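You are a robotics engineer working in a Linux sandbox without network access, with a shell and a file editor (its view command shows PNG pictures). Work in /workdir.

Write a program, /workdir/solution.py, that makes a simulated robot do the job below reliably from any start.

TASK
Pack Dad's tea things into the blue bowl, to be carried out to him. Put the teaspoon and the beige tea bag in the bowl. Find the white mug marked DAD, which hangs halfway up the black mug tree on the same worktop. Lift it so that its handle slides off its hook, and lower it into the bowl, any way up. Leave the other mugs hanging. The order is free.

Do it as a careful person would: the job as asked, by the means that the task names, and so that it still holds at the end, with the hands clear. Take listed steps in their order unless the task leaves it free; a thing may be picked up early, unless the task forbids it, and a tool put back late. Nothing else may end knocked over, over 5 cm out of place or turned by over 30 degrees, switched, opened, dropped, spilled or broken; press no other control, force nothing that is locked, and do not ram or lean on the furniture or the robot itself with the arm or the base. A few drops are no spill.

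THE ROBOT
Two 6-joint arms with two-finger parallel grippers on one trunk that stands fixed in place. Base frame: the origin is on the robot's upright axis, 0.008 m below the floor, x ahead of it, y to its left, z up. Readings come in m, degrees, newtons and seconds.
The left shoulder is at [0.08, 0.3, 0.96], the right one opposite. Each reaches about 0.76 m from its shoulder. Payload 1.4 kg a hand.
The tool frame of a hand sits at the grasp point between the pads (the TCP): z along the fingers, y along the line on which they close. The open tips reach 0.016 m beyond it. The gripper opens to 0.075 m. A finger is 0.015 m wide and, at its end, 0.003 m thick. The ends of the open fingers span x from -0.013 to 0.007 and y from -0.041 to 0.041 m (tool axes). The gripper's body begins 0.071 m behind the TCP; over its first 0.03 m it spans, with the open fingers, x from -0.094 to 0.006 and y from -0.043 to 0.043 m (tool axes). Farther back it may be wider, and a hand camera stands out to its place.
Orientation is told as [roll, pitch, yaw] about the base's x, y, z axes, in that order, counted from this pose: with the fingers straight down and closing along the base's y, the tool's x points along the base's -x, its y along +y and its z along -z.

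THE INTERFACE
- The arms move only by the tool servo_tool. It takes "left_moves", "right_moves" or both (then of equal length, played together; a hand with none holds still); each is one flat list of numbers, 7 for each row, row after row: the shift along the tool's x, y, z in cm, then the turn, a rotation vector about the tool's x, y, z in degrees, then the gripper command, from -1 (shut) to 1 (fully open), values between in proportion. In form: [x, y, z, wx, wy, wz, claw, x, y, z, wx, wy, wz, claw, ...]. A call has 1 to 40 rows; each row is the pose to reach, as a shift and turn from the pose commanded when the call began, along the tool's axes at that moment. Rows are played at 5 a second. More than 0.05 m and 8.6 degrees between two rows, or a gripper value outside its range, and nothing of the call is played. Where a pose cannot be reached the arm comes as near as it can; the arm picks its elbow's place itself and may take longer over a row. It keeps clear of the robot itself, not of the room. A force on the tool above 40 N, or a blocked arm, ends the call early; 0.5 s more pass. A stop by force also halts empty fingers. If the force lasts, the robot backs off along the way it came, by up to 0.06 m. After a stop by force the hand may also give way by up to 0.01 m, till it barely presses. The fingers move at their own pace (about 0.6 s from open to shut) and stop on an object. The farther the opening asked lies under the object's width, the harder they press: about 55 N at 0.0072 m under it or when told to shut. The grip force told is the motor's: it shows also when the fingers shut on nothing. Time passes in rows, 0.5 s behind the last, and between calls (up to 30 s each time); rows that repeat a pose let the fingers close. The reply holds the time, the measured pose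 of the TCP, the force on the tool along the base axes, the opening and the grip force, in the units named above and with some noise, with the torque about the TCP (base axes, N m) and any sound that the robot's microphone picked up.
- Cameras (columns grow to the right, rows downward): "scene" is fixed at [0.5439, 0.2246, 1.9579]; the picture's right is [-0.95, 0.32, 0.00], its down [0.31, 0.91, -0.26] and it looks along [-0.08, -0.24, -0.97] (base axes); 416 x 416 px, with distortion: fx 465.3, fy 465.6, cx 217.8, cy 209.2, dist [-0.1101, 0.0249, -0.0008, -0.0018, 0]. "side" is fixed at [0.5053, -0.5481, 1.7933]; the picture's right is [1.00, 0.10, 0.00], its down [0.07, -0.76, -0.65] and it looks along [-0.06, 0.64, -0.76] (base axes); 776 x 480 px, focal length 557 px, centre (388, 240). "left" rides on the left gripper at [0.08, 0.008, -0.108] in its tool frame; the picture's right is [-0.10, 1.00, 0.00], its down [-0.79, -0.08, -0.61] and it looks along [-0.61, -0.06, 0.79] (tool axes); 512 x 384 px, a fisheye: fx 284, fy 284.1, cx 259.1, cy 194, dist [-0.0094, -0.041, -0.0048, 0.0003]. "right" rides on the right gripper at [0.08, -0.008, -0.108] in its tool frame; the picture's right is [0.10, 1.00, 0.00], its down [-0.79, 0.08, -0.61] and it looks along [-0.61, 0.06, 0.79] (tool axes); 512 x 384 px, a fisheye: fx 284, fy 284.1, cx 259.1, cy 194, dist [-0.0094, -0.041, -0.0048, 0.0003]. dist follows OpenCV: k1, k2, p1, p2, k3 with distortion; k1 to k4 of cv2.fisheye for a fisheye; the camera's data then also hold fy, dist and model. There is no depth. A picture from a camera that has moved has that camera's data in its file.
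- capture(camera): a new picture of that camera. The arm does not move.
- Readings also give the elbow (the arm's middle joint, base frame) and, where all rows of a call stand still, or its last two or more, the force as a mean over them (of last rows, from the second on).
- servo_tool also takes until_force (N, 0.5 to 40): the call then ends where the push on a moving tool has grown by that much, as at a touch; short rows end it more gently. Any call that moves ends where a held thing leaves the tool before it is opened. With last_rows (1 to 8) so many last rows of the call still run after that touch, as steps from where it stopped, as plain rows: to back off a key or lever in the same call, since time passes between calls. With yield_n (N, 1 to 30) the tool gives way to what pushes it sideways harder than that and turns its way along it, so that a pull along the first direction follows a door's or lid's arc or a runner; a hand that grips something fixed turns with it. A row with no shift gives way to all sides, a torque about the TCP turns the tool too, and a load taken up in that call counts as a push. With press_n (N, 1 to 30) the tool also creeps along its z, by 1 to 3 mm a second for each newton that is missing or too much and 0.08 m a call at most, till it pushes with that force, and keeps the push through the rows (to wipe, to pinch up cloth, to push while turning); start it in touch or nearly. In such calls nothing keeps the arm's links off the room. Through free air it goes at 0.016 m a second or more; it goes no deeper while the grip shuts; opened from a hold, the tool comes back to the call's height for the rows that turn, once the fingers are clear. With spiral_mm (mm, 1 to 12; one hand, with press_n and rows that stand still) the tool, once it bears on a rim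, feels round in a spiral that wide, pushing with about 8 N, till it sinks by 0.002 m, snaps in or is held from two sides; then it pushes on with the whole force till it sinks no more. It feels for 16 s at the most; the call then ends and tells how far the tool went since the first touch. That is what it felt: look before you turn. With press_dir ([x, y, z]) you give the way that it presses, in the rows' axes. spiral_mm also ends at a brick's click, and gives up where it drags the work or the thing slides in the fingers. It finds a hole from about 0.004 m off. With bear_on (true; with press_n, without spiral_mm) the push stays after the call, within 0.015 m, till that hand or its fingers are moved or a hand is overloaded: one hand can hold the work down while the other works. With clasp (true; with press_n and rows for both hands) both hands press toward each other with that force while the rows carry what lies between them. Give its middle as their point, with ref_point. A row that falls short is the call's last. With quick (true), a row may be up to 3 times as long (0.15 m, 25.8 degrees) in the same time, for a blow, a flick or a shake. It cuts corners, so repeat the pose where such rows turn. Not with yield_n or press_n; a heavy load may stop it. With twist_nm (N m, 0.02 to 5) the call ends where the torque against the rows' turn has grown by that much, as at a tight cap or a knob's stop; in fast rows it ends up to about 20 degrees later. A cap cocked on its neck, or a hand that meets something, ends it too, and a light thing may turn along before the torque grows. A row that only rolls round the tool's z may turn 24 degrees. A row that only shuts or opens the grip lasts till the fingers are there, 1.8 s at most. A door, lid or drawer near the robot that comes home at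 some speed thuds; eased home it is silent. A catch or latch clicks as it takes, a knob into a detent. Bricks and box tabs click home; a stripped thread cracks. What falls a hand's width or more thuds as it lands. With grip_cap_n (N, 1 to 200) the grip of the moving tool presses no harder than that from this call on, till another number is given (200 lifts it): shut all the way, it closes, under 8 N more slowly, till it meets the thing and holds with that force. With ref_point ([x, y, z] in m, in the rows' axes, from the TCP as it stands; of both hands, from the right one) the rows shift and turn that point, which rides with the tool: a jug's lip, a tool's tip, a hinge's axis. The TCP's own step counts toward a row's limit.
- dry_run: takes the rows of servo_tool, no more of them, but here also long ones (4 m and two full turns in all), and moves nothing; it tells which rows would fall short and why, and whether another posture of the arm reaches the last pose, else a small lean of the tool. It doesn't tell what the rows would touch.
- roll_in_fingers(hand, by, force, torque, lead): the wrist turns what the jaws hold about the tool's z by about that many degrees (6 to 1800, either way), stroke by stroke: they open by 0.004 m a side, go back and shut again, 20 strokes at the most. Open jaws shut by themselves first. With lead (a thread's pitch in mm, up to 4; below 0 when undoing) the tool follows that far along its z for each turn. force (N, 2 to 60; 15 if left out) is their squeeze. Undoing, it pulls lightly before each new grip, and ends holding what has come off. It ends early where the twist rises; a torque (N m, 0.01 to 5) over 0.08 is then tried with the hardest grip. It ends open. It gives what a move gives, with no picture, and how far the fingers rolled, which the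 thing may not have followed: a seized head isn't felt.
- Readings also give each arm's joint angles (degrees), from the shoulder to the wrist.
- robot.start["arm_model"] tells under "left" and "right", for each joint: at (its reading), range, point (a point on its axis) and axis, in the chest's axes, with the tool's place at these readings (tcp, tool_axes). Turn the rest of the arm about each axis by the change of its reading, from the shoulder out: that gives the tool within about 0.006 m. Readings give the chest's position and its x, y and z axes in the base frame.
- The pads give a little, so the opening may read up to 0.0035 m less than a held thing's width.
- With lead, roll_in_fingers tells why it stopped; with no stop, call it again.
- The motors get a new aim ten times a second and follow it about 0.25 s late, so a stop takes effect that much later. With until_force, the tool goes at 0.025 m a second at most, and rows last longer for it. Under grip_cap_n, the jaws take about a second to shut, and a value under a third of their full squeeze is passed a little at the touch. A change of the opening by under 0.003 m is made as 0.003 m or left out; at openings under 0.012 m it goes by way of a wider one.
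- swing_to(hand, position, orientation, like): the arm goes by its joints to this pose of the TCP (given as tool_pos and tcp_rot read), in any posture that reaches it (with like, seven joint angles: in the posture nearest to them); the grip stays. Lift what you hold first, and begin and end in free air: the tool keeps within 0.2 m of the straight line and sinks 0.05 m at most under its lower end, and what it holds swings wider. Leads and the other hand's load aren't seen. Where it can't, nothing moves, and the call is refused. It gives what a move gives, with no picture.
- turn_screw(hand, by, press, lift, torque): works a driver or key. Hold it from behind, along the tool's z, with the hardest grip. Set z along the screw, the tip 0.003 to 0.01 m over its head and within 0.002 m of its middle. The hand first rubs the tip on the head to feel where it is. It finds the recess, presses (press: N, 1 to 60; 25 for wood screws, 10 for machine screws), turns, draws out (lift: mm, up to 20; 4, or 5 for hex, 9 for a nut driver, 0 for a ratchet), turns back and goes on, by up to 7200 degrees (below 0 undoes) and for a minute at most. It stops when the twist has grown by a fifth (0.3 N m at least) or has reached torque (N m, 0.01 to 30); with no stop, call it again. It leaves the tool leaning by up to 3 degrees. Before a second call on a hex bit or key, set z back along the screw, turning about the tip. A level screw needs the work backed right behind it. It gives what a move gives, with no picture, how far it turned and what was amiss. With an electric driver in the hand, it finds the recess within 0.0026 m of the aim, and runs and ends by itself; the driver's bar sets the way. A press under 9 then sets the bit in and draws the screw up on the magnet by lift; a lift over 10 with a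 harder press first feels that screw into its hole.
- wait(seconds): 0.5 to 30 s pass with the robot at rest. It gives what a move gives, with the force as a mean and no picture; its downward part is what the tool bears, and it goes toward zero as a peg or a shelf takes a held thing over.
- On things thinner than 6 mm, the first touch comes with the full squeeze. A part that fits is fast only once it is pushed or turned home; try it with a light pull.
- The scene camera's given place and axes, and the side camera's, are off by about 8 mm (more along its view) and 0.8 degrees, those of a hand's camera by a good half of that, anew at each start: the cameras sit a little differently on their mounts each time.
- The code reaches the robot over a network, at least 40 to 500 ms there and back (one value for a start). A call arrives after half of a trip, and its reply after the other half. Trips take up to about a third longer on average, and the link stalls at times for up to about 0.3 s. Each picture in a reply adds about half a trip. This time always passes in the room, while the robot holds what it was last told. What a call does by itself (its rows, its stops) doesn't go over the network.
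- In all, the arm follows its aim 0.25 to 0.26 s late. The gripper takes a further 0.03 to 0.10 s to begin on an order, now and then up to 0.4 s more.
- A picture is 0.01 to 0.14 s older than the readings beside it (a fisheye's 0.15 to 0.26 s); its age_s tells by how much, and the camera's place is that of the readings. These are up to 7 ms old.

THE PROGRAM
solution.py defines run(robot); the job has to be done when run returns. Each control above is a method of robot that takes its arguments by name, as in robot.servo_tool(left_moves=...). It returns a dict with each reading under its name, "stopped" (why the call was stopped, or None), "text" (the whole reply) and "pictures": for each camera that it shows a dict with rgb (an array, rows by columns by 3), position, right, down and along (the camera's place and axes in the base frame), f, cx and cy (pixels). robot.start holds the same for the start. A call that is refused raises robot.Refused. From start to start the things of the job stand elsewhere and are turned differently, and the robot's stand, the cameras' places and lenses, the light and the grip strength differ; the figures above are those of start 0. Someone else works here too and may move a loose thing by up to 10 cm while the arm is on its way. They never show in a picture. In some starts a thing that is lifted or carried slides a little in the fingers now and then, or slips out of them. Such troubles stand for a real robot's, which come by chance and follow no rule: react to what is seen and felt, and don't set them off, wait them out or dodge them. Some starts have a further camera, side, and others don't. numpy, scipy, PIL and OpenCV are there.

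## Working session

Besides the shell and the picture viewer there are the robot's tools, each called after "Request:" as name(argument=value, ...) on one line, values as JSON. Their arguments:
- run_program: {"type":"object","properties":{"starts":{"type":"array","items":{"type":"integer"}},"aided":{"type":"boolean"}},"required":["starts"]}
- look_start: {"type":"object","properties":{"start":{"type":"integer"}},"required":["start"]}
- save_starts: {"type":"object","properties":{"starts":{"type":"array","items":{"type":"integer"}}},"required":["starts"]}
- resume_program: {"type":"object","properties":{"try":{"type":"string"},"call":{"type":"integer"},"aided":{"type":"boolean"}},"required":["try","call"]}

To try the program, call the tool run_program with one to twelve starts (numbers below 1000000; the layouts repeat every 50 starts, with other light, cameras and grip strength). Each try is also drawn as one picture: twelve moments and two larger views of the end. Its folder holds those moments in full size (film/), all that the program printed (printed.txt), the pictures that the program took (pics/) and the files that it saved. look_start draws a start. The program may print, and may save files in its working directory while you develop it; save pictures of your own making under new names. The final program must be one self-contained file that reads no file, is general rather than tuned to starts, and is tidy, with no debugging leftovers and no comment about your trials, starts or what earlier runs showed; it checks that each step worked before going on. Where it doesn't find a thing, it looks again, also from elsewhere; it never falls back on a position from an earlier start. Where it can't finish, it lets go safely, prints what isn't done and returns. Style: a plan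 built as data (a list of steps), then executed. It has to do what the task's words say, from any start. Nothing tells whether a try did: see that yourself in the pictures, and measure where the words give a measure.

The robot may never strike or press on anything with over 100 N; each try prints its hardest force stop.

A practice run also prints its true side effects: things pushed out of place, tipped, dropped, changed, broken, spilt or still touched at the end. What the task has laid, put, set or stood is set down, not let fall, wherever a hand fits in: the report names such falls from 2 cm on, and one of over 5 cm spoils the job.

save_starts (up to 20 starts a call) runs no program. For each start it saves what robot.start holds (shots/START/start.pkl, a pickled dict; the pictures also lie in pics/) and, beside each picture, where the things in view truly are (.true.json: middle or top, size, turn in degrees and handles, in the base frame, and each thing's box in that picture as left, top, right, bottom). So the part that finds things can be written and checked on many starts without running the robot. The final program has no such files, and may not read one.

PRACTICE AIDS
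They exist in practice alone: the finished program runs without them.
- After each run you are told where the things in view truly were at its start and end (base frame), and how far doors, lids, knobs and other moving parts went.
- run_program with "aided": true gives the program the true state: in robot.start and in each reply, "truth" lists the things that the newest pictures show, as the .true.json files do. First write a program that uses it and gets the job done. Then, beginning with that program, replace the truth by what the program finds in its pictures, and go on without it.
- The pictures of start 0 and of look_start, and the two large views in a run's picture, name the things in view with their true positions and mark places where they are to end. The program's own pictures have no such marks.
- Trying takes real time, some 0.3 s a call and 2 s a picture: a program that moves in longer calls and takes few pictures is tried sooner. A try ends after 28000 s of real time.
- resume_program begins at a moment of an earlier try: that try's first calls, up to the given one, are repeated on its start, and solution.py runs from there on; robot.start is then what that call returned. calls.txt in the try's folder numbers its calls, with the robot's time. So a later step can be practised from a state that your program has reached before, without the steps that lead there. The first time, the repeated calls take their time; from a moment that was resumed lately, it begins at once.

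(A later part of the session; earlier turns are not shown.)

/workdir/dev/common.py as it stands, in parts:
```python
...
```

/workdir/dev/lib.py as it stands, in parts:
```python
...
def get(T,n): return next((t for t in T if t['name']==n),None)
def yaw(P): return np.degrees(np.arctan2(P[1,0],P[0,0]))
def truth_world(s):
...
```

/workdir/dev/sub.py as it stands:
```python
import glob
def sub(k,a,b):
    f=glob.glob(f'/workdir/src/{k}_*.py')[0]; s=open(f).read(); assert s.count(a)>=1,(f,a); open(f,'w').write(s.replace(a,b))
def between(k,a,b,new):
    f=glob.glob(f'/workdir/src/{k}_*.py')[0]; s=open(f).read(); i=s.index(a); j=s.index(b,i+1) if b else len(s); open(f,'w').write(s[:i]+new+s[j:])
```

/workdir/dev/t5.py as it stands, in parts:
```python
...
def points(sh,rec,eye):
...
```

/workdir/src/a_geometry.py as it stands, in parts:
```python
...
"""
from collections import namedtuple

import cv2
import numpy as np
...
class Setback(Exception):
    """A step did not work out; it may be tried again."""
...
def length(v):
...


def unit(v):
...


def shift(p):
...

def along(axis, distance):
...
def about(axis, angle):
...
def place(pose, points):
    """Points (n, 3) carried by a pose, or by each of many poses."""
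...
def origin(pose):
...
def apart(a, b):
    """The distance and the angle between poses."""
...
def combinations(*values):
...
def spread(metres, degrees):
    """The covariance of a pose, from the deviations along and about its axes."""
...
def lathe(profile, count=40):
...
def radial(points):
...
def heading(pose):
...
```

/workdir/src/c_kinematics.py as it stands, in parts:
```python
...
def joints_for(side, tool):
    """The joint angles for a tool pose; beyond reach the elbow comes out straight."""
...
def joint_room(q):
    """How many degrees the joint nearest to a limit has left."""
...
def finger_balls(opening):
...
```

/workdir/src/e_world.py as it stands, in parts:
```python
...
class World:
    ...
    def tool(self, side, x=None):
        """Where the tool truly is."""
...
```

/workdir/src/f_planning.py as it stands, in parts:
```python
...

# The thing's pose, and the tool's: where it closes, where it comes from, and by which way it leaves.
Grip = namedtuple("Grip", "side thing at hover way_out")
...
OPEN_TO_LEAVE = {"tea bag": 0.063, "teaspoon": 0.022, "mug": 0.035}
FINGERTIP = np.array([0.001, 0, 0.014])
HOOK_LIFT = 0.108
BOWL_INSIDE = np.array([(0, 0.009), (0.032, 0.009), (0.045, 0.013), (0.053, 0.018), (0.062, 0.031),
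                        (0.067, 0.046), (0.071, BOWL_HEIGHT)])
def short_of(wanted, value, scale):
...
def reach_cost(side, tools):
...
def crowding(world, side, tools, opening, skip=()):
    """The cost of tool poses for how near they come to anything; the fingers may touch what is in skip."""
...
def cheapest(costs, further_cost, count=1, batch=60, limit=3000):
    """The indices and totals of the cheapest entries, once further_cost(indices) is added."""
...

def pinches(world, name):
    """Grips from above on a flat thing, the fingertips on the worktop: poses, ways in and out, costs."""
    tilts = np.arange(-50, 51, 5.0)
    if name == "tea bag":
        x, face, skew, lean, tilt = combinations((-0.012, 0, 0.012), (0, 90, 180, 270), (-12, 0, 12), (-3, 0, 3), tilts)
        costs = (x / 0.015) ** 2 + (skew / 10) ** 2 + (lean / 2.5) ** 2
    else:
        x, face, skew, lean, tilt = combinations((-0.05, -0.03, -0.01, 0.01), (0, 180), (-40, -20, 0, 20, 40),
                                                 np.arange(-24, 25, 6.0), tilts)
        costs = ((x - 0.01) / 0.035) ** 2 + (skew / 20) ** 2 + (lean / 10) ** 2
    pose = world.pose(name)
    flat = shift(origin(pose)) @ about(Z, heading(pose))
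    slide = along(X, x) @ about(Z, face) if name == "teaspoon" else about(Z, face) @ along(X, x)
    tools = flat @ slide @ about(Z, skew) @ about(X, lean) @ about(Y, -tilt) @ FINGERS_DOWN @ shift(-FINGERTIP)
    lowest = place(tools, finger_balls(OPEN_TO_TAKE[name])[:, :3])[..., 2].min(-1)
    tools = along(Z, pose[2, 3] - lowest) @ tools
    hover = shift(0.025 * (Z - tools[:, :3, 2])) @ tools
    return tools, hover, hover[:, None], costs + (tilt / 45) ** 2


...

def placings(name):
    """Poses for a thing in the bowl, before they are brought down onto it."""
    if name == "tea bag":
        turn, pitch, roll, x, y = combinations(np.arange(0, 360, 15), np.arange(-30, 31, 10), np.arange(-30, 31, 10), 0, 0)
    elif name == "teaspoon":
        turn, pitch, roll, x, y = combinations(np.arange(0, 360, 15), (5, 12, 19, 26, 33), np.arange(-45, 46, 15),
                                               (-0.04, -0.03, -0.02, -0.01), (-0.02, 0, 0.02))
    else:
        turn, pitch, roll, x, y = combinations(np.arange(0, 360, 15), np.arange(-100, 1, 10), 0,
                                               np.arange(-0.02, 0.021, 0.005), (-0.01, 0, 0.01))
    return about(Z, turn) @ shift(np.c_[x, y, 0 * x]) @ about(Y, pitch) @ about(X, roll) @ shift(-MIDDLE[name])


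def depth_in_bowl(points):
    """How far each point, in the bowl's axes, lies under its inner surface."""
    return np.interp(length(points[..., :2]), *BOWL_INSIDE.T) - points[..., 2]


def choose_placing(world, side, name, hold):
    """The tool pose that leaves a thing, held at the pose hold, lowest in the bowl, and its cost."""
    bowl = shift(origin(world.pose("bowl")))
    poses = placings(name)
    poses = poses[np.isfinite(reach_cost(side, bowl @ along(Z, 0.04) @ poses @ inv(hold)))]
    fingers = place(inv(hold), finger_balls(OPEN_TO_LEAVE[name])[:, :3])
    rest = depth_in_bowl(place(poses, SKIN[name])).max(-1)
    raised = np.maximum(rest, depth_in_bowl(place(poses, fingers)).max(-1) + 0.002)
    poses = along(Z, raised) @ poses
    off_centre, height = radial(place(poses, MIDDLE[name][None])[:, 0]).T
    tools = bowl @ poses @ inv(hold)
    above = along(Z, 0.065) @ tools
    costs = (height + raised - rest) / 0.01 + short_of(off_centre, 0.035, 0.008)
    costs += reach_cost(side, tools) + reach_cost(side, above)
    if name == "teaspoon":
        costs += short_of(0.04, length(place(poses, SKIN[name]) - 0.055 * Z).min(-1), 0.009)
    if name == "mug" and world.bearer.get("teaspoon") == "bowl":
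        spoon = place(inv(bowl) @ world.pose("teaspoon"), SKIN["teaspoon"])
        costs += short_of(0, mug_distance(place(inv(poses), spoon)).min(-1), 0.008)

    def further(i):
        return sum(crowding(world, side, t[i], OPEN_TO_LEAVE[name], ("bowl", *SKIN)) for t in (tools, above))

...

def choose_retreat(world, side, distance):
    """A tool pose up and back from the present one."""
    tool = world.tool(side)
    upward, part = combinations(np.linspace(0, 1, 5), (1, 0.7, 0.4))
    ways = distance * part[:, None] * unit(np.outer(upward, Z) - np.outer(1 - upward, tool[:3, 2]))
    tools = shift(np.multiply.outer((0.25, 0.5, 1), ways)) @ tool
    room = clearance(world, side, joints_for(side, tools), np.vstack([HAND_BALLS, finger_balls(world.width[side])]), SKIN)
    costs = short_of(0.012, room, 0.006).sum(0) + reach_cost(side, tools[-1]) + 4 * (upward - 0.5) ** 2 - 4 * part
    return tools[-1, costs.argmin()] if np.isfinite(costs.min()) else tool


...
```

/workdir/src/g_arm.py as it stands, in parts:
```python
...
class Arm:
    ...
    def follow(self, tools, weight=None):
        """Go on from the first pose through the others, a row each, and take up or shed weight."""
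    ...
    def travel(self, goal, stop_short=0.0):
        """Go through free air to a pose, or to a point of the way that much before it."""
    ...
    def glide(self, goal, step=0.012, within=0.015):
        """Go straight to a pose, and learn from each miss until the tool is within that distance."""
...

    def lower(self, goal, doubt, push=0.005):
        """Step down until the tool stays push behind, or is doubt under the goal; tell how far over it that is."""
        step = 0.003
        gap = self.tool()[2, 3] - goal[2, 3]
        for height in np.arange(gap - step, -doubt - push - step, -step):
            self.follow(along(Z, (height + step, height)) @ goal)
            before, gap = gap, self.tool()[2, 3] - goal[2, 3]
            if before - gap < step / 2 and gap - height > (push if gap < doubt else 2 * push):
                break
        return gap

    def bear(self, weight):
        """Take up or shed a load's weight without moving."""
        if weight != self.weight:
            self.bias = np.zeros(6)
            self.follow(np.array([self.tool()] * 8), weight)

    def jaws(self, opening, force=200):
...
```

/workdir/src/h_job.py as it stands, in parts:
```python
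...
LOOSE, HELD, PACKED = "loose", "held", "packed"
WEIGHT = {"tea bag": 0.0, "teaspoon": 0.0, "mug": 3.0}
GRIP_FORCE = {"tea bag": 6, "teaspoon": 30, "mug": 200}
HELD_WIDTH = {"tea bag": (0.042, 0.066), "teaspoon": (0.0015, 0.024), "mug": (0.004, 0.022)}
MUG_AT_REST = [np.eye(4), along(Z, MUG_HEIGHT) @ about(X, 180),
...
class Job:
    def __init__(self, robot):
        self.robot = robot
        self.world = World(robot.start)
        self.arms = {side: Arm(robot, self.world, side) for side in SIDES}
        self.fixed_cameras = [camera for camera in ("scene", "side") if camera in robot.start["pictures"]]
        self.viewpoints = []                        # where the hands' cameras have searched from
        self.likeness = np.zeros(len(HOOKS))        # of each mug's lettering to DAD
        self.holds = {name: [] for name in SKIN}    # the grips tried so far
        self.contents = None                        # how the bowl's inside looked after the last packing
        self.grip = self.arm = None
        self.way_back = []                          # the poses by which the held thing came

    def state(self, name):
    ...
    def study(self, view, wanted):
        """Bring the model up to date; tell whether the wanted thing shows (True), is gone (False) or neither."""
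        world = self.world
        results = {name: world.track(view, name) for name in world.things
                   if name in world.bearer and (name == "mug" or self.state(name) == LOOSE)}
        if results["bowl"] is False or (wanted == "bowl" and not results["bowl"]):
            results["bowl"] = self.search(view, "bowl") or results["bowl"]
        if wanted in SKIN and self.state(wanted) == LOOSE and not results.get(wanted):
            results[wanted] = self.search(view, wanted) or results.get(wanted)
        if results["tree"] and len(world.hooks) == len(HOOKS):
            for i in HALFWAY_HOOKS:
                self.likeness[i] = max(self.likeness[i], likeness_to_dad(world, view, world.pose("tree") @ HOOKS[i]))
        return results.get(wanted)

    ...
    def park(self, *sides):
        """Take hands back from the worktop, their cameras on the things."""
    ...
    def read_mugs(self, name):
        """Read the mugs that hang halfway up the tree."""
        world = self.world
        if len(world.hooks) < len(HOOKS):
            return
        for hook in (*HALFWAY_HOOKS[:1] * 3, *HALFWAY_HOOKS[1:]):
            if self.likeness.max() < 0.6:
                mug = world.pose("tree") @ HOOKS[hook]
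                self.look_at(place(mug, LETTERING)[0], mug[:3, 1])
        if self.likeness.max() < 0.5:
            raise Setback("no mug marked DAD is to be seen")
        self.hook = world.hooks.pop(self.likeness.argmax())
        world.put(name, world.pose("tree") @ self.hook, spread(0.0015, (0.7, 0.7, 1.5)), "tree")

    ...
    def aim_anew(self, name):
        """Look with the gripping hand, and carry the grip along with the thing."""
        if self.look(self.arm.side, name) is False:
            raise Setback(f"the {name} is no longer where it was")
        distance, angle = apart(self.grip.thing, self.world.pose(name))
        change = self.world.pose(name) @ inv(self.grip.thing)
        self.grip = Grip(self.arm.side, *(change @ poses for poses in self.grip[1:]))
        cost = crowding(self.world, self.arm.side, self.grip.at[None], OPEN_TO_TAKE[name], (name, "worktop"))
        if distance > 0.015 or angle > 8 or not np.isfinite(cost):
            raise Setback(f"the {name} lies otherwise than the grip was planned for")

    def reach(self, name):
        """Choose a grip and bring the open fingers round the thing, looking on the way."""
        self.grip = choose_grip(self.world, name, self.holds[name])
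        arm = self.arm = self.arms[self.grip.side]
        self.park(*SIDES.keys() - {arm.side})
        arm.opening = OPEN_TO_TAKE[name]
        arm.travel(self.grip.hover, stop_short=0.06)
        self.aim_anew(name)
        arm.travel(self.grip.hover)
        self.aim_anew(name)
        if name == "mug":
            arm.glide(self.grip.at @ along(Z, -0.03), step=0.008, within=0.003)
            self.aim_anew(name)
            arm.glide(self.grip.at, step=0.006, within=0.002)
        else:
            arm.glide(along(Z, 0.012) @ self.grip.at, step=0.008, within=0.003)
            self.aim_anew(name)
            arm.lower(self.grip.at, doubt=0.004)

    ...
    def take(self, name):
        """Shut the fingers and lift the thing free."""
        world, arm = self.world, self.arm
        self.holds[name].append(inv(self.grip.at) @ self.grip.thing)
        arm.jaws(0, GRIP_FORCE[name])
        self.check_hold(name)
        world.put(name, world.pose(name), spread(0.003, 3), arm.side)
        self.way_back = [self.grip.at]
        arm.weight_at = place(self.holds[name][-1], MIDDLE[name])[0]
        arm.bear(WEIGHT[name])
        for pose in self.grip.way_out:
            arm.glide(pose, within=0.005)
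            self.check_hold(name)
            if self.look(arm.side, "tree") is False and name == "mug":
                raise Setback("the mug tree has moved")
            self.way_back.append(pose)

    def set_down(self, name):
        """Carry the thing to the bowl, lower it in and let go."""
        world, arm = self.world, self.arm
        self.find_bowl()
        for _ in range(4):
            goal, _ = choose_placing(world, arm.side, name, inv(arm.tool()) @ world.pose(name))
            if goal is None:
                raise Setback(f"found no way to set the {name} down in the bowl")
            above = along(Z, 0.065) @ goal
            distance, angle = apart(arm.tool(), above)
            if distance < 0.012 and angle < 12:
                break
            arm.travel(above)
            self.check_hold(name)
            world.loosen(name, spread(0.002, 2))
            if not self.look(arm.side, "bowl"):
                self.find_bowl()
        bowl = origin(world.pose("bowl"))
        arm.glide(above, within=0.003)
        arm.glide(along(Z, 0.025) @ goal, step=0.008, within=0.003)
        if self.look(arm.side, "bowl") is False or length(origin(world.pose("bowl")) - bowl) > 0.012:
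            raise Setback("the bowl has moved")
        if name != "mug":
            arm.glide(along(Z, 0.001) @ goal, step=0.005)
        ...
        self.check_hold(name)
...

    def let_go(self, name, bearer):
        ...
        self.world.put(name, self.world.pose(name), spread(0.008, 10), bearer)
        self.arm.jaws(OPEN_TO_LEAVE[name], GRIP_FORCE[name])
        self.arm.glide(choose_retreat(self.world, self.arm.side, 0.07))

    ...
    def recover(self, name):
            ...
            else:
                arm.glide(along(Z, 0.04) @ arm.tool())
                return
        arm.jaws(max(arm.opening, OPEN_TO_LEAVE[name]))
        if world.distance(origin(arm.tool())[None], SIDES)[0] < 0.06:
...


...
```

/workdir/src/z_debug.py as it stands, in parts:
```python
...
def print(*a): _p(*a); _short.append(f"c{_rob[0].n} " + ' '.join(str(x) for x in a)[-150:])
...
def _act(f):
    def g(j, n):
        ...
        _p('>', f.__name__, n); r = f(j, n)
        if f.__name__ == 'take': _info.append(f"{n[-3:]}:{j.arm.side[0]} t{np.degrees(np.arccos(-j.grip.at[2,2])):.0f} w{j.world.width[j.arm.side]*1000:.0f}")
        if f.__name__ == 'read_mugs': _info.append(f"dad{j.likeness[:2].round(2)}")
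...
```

```bash
cd /workdir/dev; cat > e4.py <<'E'
from sub import *
between('f',"# The thing's pose, and",'FINGERTIP =','''# The jaws' opening before and width after shutting; the thing's pose in the tool's axes; and the
# tool's poses: where it shuts, where it comes from, and by which way it leaves.
Grip = namedtuple("Grip", "opening width hold at hover way_out")

# Ways to pinch a flat thing: spots along it and across the jaws, turns, and the skew and lean that cost 1.
Pinch = namedtuple("Pinch", "opening width cost spots offsets turns skew lean")
PINCHES = {"tea bag": [Pinch(FULL_OPENING, 0.046, 0, [0], (-0.012, 0, 0.012), (0, 90, 180, 270), 6, 2),],
           "teaspoon": [Pinch(0.046, 0.025, 0, [0.044], [0], (0, 180), 18, 4),
                        Pinch(0.026, 0.007, 0.7, (-0.05, -0.02, 0.008), [0], (0, 180), 18, 2)]}

SKIN = {
    "tea bag": BAG,
    "teaspoon": np.vstack([SPOON_HEAD[::3], [(0.044, 0, 0), (0.055, 0, 0.002)],
                           np.linspace((-0.064, 0, 0), (0.024, 0, 0), 23)]),
    "mug": np.vstack([lathe([(MUG_RADIUS, 0)], 24), lathe([(0.0393, 0.046), (0.038, 0.09)], 12),
                      MUG_HANDLE + X * HANDLE_RADIUS])}
MIDDLE = {"tea bag": 0.003 * Z, "teaspoon": 0.003 * Z, "mug": MUG_MIDDLE}
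SLACK = 0.018       # by how much the jaws open to let go
''')
between('f','def pinches','def placings','''def pinches(world, name, pinch):
    """Grips from above on a flat thing, the fingertips on the worktop, and their costs."""
    spot, offset, turn, skew, lean, tilt = combinations(pinch.spots, pinch.offsets, pinch.turns, np.linspace(-2.5, 2.5, 7),
                                                        np.linspace(-3, 3, 7), np.arange(-50, 51, 5.0))
    pose = world.pose(name)
    flat = shift(origin(pose)) @ about(Z, heading(pose))
    site = along(X, spot) @ about(Z, turn) @ along(X, offset)
    stance = about(X, lean * pinch.lean) @ about(Y, -tilt) @ FINGERS_DOWN @ shift(-FINGERTIP)
    stance = along(Z, -place(stance, finger_balls(pinch.opening)[:, :3])[..., 2].min(-1)) @ stance
    tools = flat @ site @ about(Z, skew * pinch.skew) @ stance
    hover = shift(0.025 * (Z - tools[:, :3, 2])) @ tools
    costs = pinch.cost + short_of(0, spot, 0.035) + (offset / 0.015) ** 2 + 0.5 * skew**2 + lean**2 + (tilt / 45) ** 2
    return Grip(pinch.opening, pinch.width, inv(site @ stance), tools, hover, hover[:, None]), costs


def handle_grips(world):
    """Grips on the handle of the hanging mug, with the way up and off the hook, and their costs."""
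    dip, skew = combinations(np.arange(-10, 41, 5.0), (-10, 0, 10))
    pose = world.pose("mug")
    stance = shift((0.0715, 0, 0.042)) @ about(Z, 180 + skew) @ about(Y, dip - 90) @ FINGERS_DOWN @ shift((0.008, 0, 0.008))
    tools = pose @ stance
    outward = unit(pose[:3, 0] * (1, 1, 0))
    way = [0.008 * outward + 0.025 * Z, 0.012 * outward + HOOK_LIFT * Z, 0.09 * outward + HOOK_LIFT * Z]
    return (Grip(0.04, 0.012, inv(stance), tools, tools @ along(Z, -0.06), shift(way) @ tools[:, None]),
            (skew / 6) ** 2 + (dip / 50) ** 2)


''')
between('f','def placings','def choose_retreat','''def placings(name):
    """Poses for a thing in the bowl, before they are brought down onto it."""
    turns = np.arange(0, 360, 15)
    if name == "tea bag":
        turn, pitch, roll, x, y = combinations(turns, np.arange(-30, 31, 10), np.arange(-30, 31, 10), 0, 0)
    elif name == "teaspoon":
        turn, pitch, roll, x, y = combinations(turns, (12, 19, 26, 33), np.arange(-45, 46, 15),
                                               (-0.04, -0.03, -0.02), (-0.015, 0, 0.015))
    else:
        turn, pitch, roll, x, y = combinations(turns, np.arange(-60, 1, 7.5), (-20, -10, 0, 10, 20),
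                                               np.arange(-0.024, 0.007, 0.006), np.arange(-0.016, 0.017, 0.008))
    return about(Z, turn) @ shift(np.c_[x, y, 0 * x]) @ about(Y, pitch) @ about(X, roll) @ shift(-MIDDLE[name])


def depth_in_bowl(points, spoon):
    """How far each point, in the bowl's axes, lies under its inner surface or under a spoon in it."""
    depth = np.interp(length(points[..., :2]), *BOWL_INSIDE.T) - points[..., 2]
    if spoon is not None:
        x, y, z = np.moveaxis(place(inv(spoon), points), -1, 0)
        over = (np.abs(x - z * spoon[2, 0] / spoon[2, 2]) < 0.065) & (np.abs(y) < 0.01)
        depth = np.maximum(depth, np.where(over, (0.003 - z) / spoon[2, 2], -1))
    return depth


def choose_placing(world, side, name, hold, width):
    """The tool pose that leaves a thing, held at the pose hold, lowest in the bowl, and its cost."""
    bowl = shift(origin(world.pose("bowl")))
    spoon = inv(bowl) @ world.pose("teaspoon") if world.bearer.get("teaspoon") == "bowl" else None
    poses = placings(name)
    poses = poses[np.isfinite(reach_cost(side, bowl @ along(Z, 0.05) @ poses @ inv(hold)))]
    fingers = place(inv(hold), finger_balls(width + SLACK)[:, :3])
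    rest = depth_in_bowl(place(poses, SKIN[name]), spoon).max(-1)
    raised = np.maximum(rest, depth_in_bowl(place(poses, fingers), spoon).max(-1) + 0.002)
    poses = along(Z, raised) @ poses
    off_centre, height = radial(place(poses, MIDDLE[name][None])[:, 0]).T
    tools = bowl @ poses @ inv(hold)
    above = along(Z, OVER_RIM) @ tools
    costs = (height + raised - rest) / 0.007 + short_of(off_centre, 0.038, 0.006)
    costs += reach_cost(side, tools) + reach_cost(side, above)
    if name == "teaspoon":      # it is least in the mug's way with its head low and its handle toward the robot
        costs += place(poses, SPOON_SPINE)[:, 1, 2] / 0.005 + 1.5 * poses[:, :2, 0] @ -unit(bowl[:2, 3])

    def further(i):
        return sum(crowding(world, side, t[i], width + SLACK, ("bowl", "tea bag", name)) for t in (tools, above))

    best, totals = cheapest(costs, further, limit=900)
    return (tools[best[0]], totals[0]) if len(best) else (None, np.inf)


def choose_grip(world, name, failed):
    """The hand and grip that are the safest to take and to set down in the bowl; failed holds count against."""
    kinds = [handle_grips(world)] if name == "mug" else [pinches(world, name, pinch) for pinch in PINCHES[name]]
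    best, lowest = None, np.inf
    for (grips, costs), side in product(kinds, SIDES):
        def further(i):
            return sum(crowding(world, side, t[i], grips.opening, (name, "worktop")) for t in (grips.at, grips.hover))

        costs = costs + reach_cost(side, grips.at) + reach_cost(side, grips.hover) + reach_cost(side, grips.way_out).max(1)
        for hold in failed:
            distance, angle = apart(inv(grips.hold), inv(hold))
            costs += (distance < 0.02) * (0.4 + short_of(20, angle, 25))
        tried = []
        for i, cost in zip(*cheapest(costs, further, count=120)):
            if len(tried) < 8 and all(apart(tool, grips.at[i])[1] > 12 for tool in tried):
                tried.append(grips.at[i])
                cost += choose_placing(world, side, name, grips.hold[i], grips.width)[1] / 2
                if cost < lowest:
                    best, lowest = (side, Grip(*grips[:2], *(poses[i] for poses in grips[2:]))), cost
    if best is None:
        raise Setback(f"found no safe grip on the {name}")
    return best


''')
sub('f','HOOK_LIFT = 0.108\n','HOOK_LIFT, OVER_RIM = 0.108, 0.065\n')
sub('f','6, 2),],','6, 2)],')
sub('a','from collections import namedtuple\n','from collections import namedtuple\nfrom itertools import product\n')
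sub('h','self.likeness.max() < 0.6','self.likeness.max() < 0.55')
sub('h','self.likeness.max() < 0.5:','self.likeness.max() < 0.46:')
sub('h','        self.grip = self.arm = None\n','        self.arm = self.grip = self.gripped = None  # the arm at work, its grip and the pose that this is for\n')
between('h','        distance, angle = apart(self.grip.thing','        if distance > 0.015','''        pose, grip = self.world.pose(name), self.grip
        distance, angle = apart(self.gripped, pose)
        change, self.gripped = pose @ inv(self.gripped), pose
        self.grip = grip._replace(at=change @ grip.at, hover=change @ grip.hover, way_out=change @ grip.way_out)
        cost = crowding(self.world, self.arm.side, self.grip.at[None], grip.opening, (name, "worktop"))
''')
between('h','        self.grip = choose_grip','        arm.travel(self.grip.hover, stop','''        side, self.grip = choose_grip(self.world, name, self.holds[name])
        self.gripped = self.world.pose(name)
        self.park(*SIDES.keys() - {side})
        arm = self.arm = self.arms[side]
        arm.opening = self.grip.opening
''')
sub('h','arm.lower(self.grip.at, doubt=0.004)','arm.lower(self.grip.at, doubt=0.005, push=PUSH[name])')
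sub('h','WEIGHT = ','PUSH = {"tea bag": 0.004, "teaspoon": 0.008}\nWEIGHT = ')
sub('h','(0.0015, 0.024)','(0.0025, 0.043)')
sub('h','self.holds[name].append(inv(self.grip.at) @ self.grip.thing)','self.holds[name].append(self.grip.hold)')
sub('h','''        world.put(name, world.pose(name), spread(0.003, 3), arm.side)
''','''        skew = apart(self.gripped, self.grip.at @ self.grip.hold)[1]     # which the jaws may not have taken out
        world.put(name, arm.tool() @ self.grip.hold, spread((0.003, 0.003 + skew / 2500, 0.003), (3, 3, 3 + skew / 2)), arm.side)
''')
sub('h','place(self.holds[name][-1], MIDDLE[name])','place(self.grip.hold, MIDDLE[name])')
sub('h','inv(arm.tool()) @ world.pose(name))\n            if goal','inv(arm.tool()) @ world.pose(name), world.width[arm.side])\n            if goal')
sub('h','along(Z, 0.065) @ goal','along(Z, OVER_RIM) @ goal')
sub('h','self.arm.jaws(OPEN_TO_LEAVE[name], GRIP_FORCE[name])','self.arm.jaws(min(self.world.width[self.arm.side] + SLACK, FULL_OPENING), GRIP_FORCE[name])')
sub('h','arm.jaws(max(arm.opening, OPEN_TO_LEAVE[name]))','arm.jaws(arm.opening or self.grip.opening)')
sub('h','arm.glide(along(Z, 0.04) @ arm.tool())','arm.glide(choose_retreat(world, arm.side, 0.05))')
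sub('h','(name == "mug" or self.state(name) == LOOSE)','self.state(name) in FOLLOWED.get(name, [LOOSE])')
sub('h','PUSH = ','FOLLOWED = {"teaspoon": [LOOSE, HELD], "mug": [LOOSE, HELD, PACKED]}     # when a thing\'s outline shows well\nPUSH = ')
between('g','    def lower','    def bear','''    def lower(self, goal, doubt, push=0.005):
        """Step down until the tool stays push behind, or is doubt under the goal; tell how far over it that is."""
        step = 0.003
        gap = self.tool()[2, 3] - goal[2, 3]
        for height in np.arange(gap - step, -doubt - push - step, -step):
            self.follow(along(Z, (height + step, height)) @ goal)
            before, gap = gap, self.tool()[2, 3] - goal[2, 3]
            if before - gap < step / 2 and gap - height > (push if height < -push else 0.012):
                break
        return gap

''')
sub('z',"w{j.world.width[j.arm.side]*1000:.0f}","l{np.degrees(np.arcsin(j.grip.at[2,1])):.0f} s{apart(j.gripped, j.grip.at @ j.grip.hold)[1]:.0f} w{j.world.width[j.arm.side]*1000:.0f}")
E
python3 e4.py; cat > u3.py <<'E'
from lib import *
name=sys.argv[1]
for s in sys.argv[2:]:
    w=truth_world(int(s)); t=time.time()
    try: side,g=choose_grip(w,name,[])
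    except Setback as e: print(s,e); continue
    P,c=choose_placing(w,side,name,g.hold,g.width); Q=inv(w.pose('bowl'))@P@g.hold
    print(s,side[0],f"w{g.width*1000:.0f} t{np.degrees(np.arccos(-g.at[2,2])):.0f} l{np.degrees(np.arcsin(g.at[2,1])):.0f} s{apart(w.pose(name),g.at@g.hold)[1]:.0f} room{joint_room(joints_for(side,g.at)):.0f} crowd{crowding(w,side,g.at[None],g.opening,(name,'worktop'))[0]:.1f} | yaw{yaw(Q):.0f} pitch{np.degrees(np.arcsin(-Q[2,0])):.0f} roll{np.degrees(np.arcsin(Q[2,1])):.0f} z{Q[2,3]*1000:.0f} {time.time()-t:.0f}s",flush=True)
E
cat > par <<'E'
#!/bin/bash
export OMP_NUM_THREADS=1 OPENBLAS_NUM_THREADS=1
(python3 "$@" $(seq 0 2 49) > /tmp/a.txt &  python3 "$@" $(seq 1 2 49) > /tmp/b.txt; wait); sort -n /tmp/a.txt /tmp/b.txt
E
chmod +x par; ./par u3.py teaspoon
```

```text
0 r w7 t20 l0 s0 room28 crowd0.0 | yaw-75 pitch26 roll13 z36 1s
1 r w7 t30 l0 s30 room23 crowd0.0 | yaw-15 pitch26 roll39 z37 1s
2 r w25 t25 l0 s30 room11 crowd0.0 | yaw-45 pitch26 roll27 z42 1s
3 r w7 t20 l0 s0 room20 crowd0.1 | yaw-30 pitch26 roll39 z37 0s
4 r w7 t20 l0 s0 room29 crowd0.0 | yaw-45 pitch26 roll27 z37 0s
5 r w7 t20 l0 s0 room23 crowd0.0 | yaw-75 pitch26 roll13 z36 1s
6 l w7 t45 l0 s0 room13 crowd0.0 | yaw15 pitch26 roll-39 z37 1s
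7 r w25 t25 l0 s15 room29 crowd0.4 | yaw-105 pitch19 roll0 z43 1s
8 r w7 t25 l0 s15 room23 crowd0.0 | yaw-120 pitch33 roll0 z39 1s
9 r w7 t30 l0 s15 room38 crowd0.0 | yaw-105 pitch26 roll-0 z36 1s
10 r w25 t45 l0 s15 room28 crowd0.4 | yaw-105 pitch12 roll-0 z50 1s
11 r w7 t30 l0 s0 room21 crowd0.0 | yaw-135 pitch26 roll-0 z36 1s
12 r w7 t20 l0 s0 room25 crowd0.0 | yaw-90 pitch26 roll13 z36 1s
13 r w7 t20 l0 s0 room27 crowd0.0 | yaw-90 pitch26 roll13 z36 1s
14 l w7 t30 l0 s0 room22 crowd0.0 | yaw105 pitch26 roll-0 z36 1s
15 r w7 t40 l0 s15 room23 crowd0.0 | yaw-15 pitch26 roll39 z40 1s
16 r w7 t20 l0 s0 room28 crowd0.0 | yaw-45 pitch26 roll27 z36 0s
17 l w25 t46 l8 s15 room39 crowd2.8 | yaw105 pitch12 roll-0 z50 0s
18 r w7 t45 l0 s30 room48 crowd0.2 | yaw0 pitch26 roll27 z36 1s
19 r w25 t35 l0 s0 room24 crowd0.0 | yaw-120 pitch19 roll0 z47 1s
20 r w7 t30 l0 s15 room25 crowd0.0 | yaw-30 pitch26 roll27 z37 1s
21 l w7 t45 l0 s30 room24 crowd0.4 | yaw135 pitch19 roll0 z44 1s
22 r w25 t50 l8 s45 room17 crowd1.9 | yaw-135 pitch12 roll15 z50 0s
23 r w7 t35 l0 s30 room44 crowd0.6 | yaw0 pitch26 roll39 z37 0s
24 r w7 t40 l0 s30 room21 crowd0.4 | yaw-15 pitch26 roll39 z37 0s
25 r w7 t25 l0 s0 room12 crowd0.0 | yaw-45 pitch26 roll27 z37 0s
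26 r w7 t25 l0 s0 room26 crowd0.0 | yaw-105 pitch26 roll13 z37 1s
27 r w7 t45 l0 s15 room21 crowd0.0 | yaw-30 pitch26 roll39 z45 0s
28 r w25 t40 l0 s15 room31 crowd0.5 | yaw-120 pitch19 roll-0 z47 1s
29 r w7 t40 l0 s15 room27 crowd0.0 | yaw-30 pitch26 roll39 z40 1s
30 l w7 t45 l0 s15 room25 crowd0.0 | yaw15 pitch26 roll-39 z37 1s
31 r w7 t30 l0 s15 room23 crowd0.0 | yaw-105 pitch26 roll-0 z36 1s
32 r w7 t35 l0 s15 room48 crowd1.1 | yaw-150 pitch26 roll0 z36 1s
33 r w7 t30 l0 s0 room25 crowd0.0 | yaw-45 pitch26 roll39 z37 1s
34 l w7 t45 l0 s0 room18 crowd0.0 | yaw15 pitch26 roll-39 z37 1s
35 l w7 t50 l0 s0 room14 crowd0.0 | yaw15 pitch26 roll-27 z36 1s
36 r w7 t45 l0 s45 room56 crowd1.7 | yaw0 pitch26 roll39 z37 1s
37 r w7 t30 l0 s0 room36 crowd0.0 | yaw-60 pitch26 roll27 z37 1s
38 r w25 t50 l-4 s45 room19 crowd0.0 | yaw90 pitch26 roll-27 z41 0s
39 r w7 t20 l0 s0 room22 crowd0.0 | yaw-45 pitch26 roll39 z45 1s
40 r w25 t30 l0 s0 room25 crowd0.0 | yaw-135 pitch19 roll0 z45 1s
41 l w7 t50 l0 s30 room23 crowd0.0 | yaw15 pitch33 roll-36 z43 0s
42 r w7 t35 l0 s15 room21 crowd0.0 | yaw-45 pitch26 roll27 z37 1s
43 r w25 t40 l0 s15 room23 crowd0.0 | yaw-105 pitch19 roll0 z47 1s
44 r w7 t20 l0 s15 room23 crowd0.0 | yaw-75 pitch26 roll13 z36 1s
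45 r w7 t25 l0 s0 room23 crowd0.0 | yaw-30 pitch33 roll36 z43 1s
46 r w7 t30 l0 s15 room23 crowd0.0 | yaw-15 pitch26 roll39 z37 1s
47 r w7 t30 l0 s15 room7 crowd0.0 | yaw-15 pitch26 roll39 z39 1s
48 r w7 t30 l0 s0 room23 crowd0.0 | yaw-15 pitch26 roll39 z37 1s
49 r w7 t25 l0 s0 room26 crowd0.0 | yaw-75 pitch26 roll13 z37 1s
```

```bash
cd /workdir; ./mk
```

```text
(no output)
```

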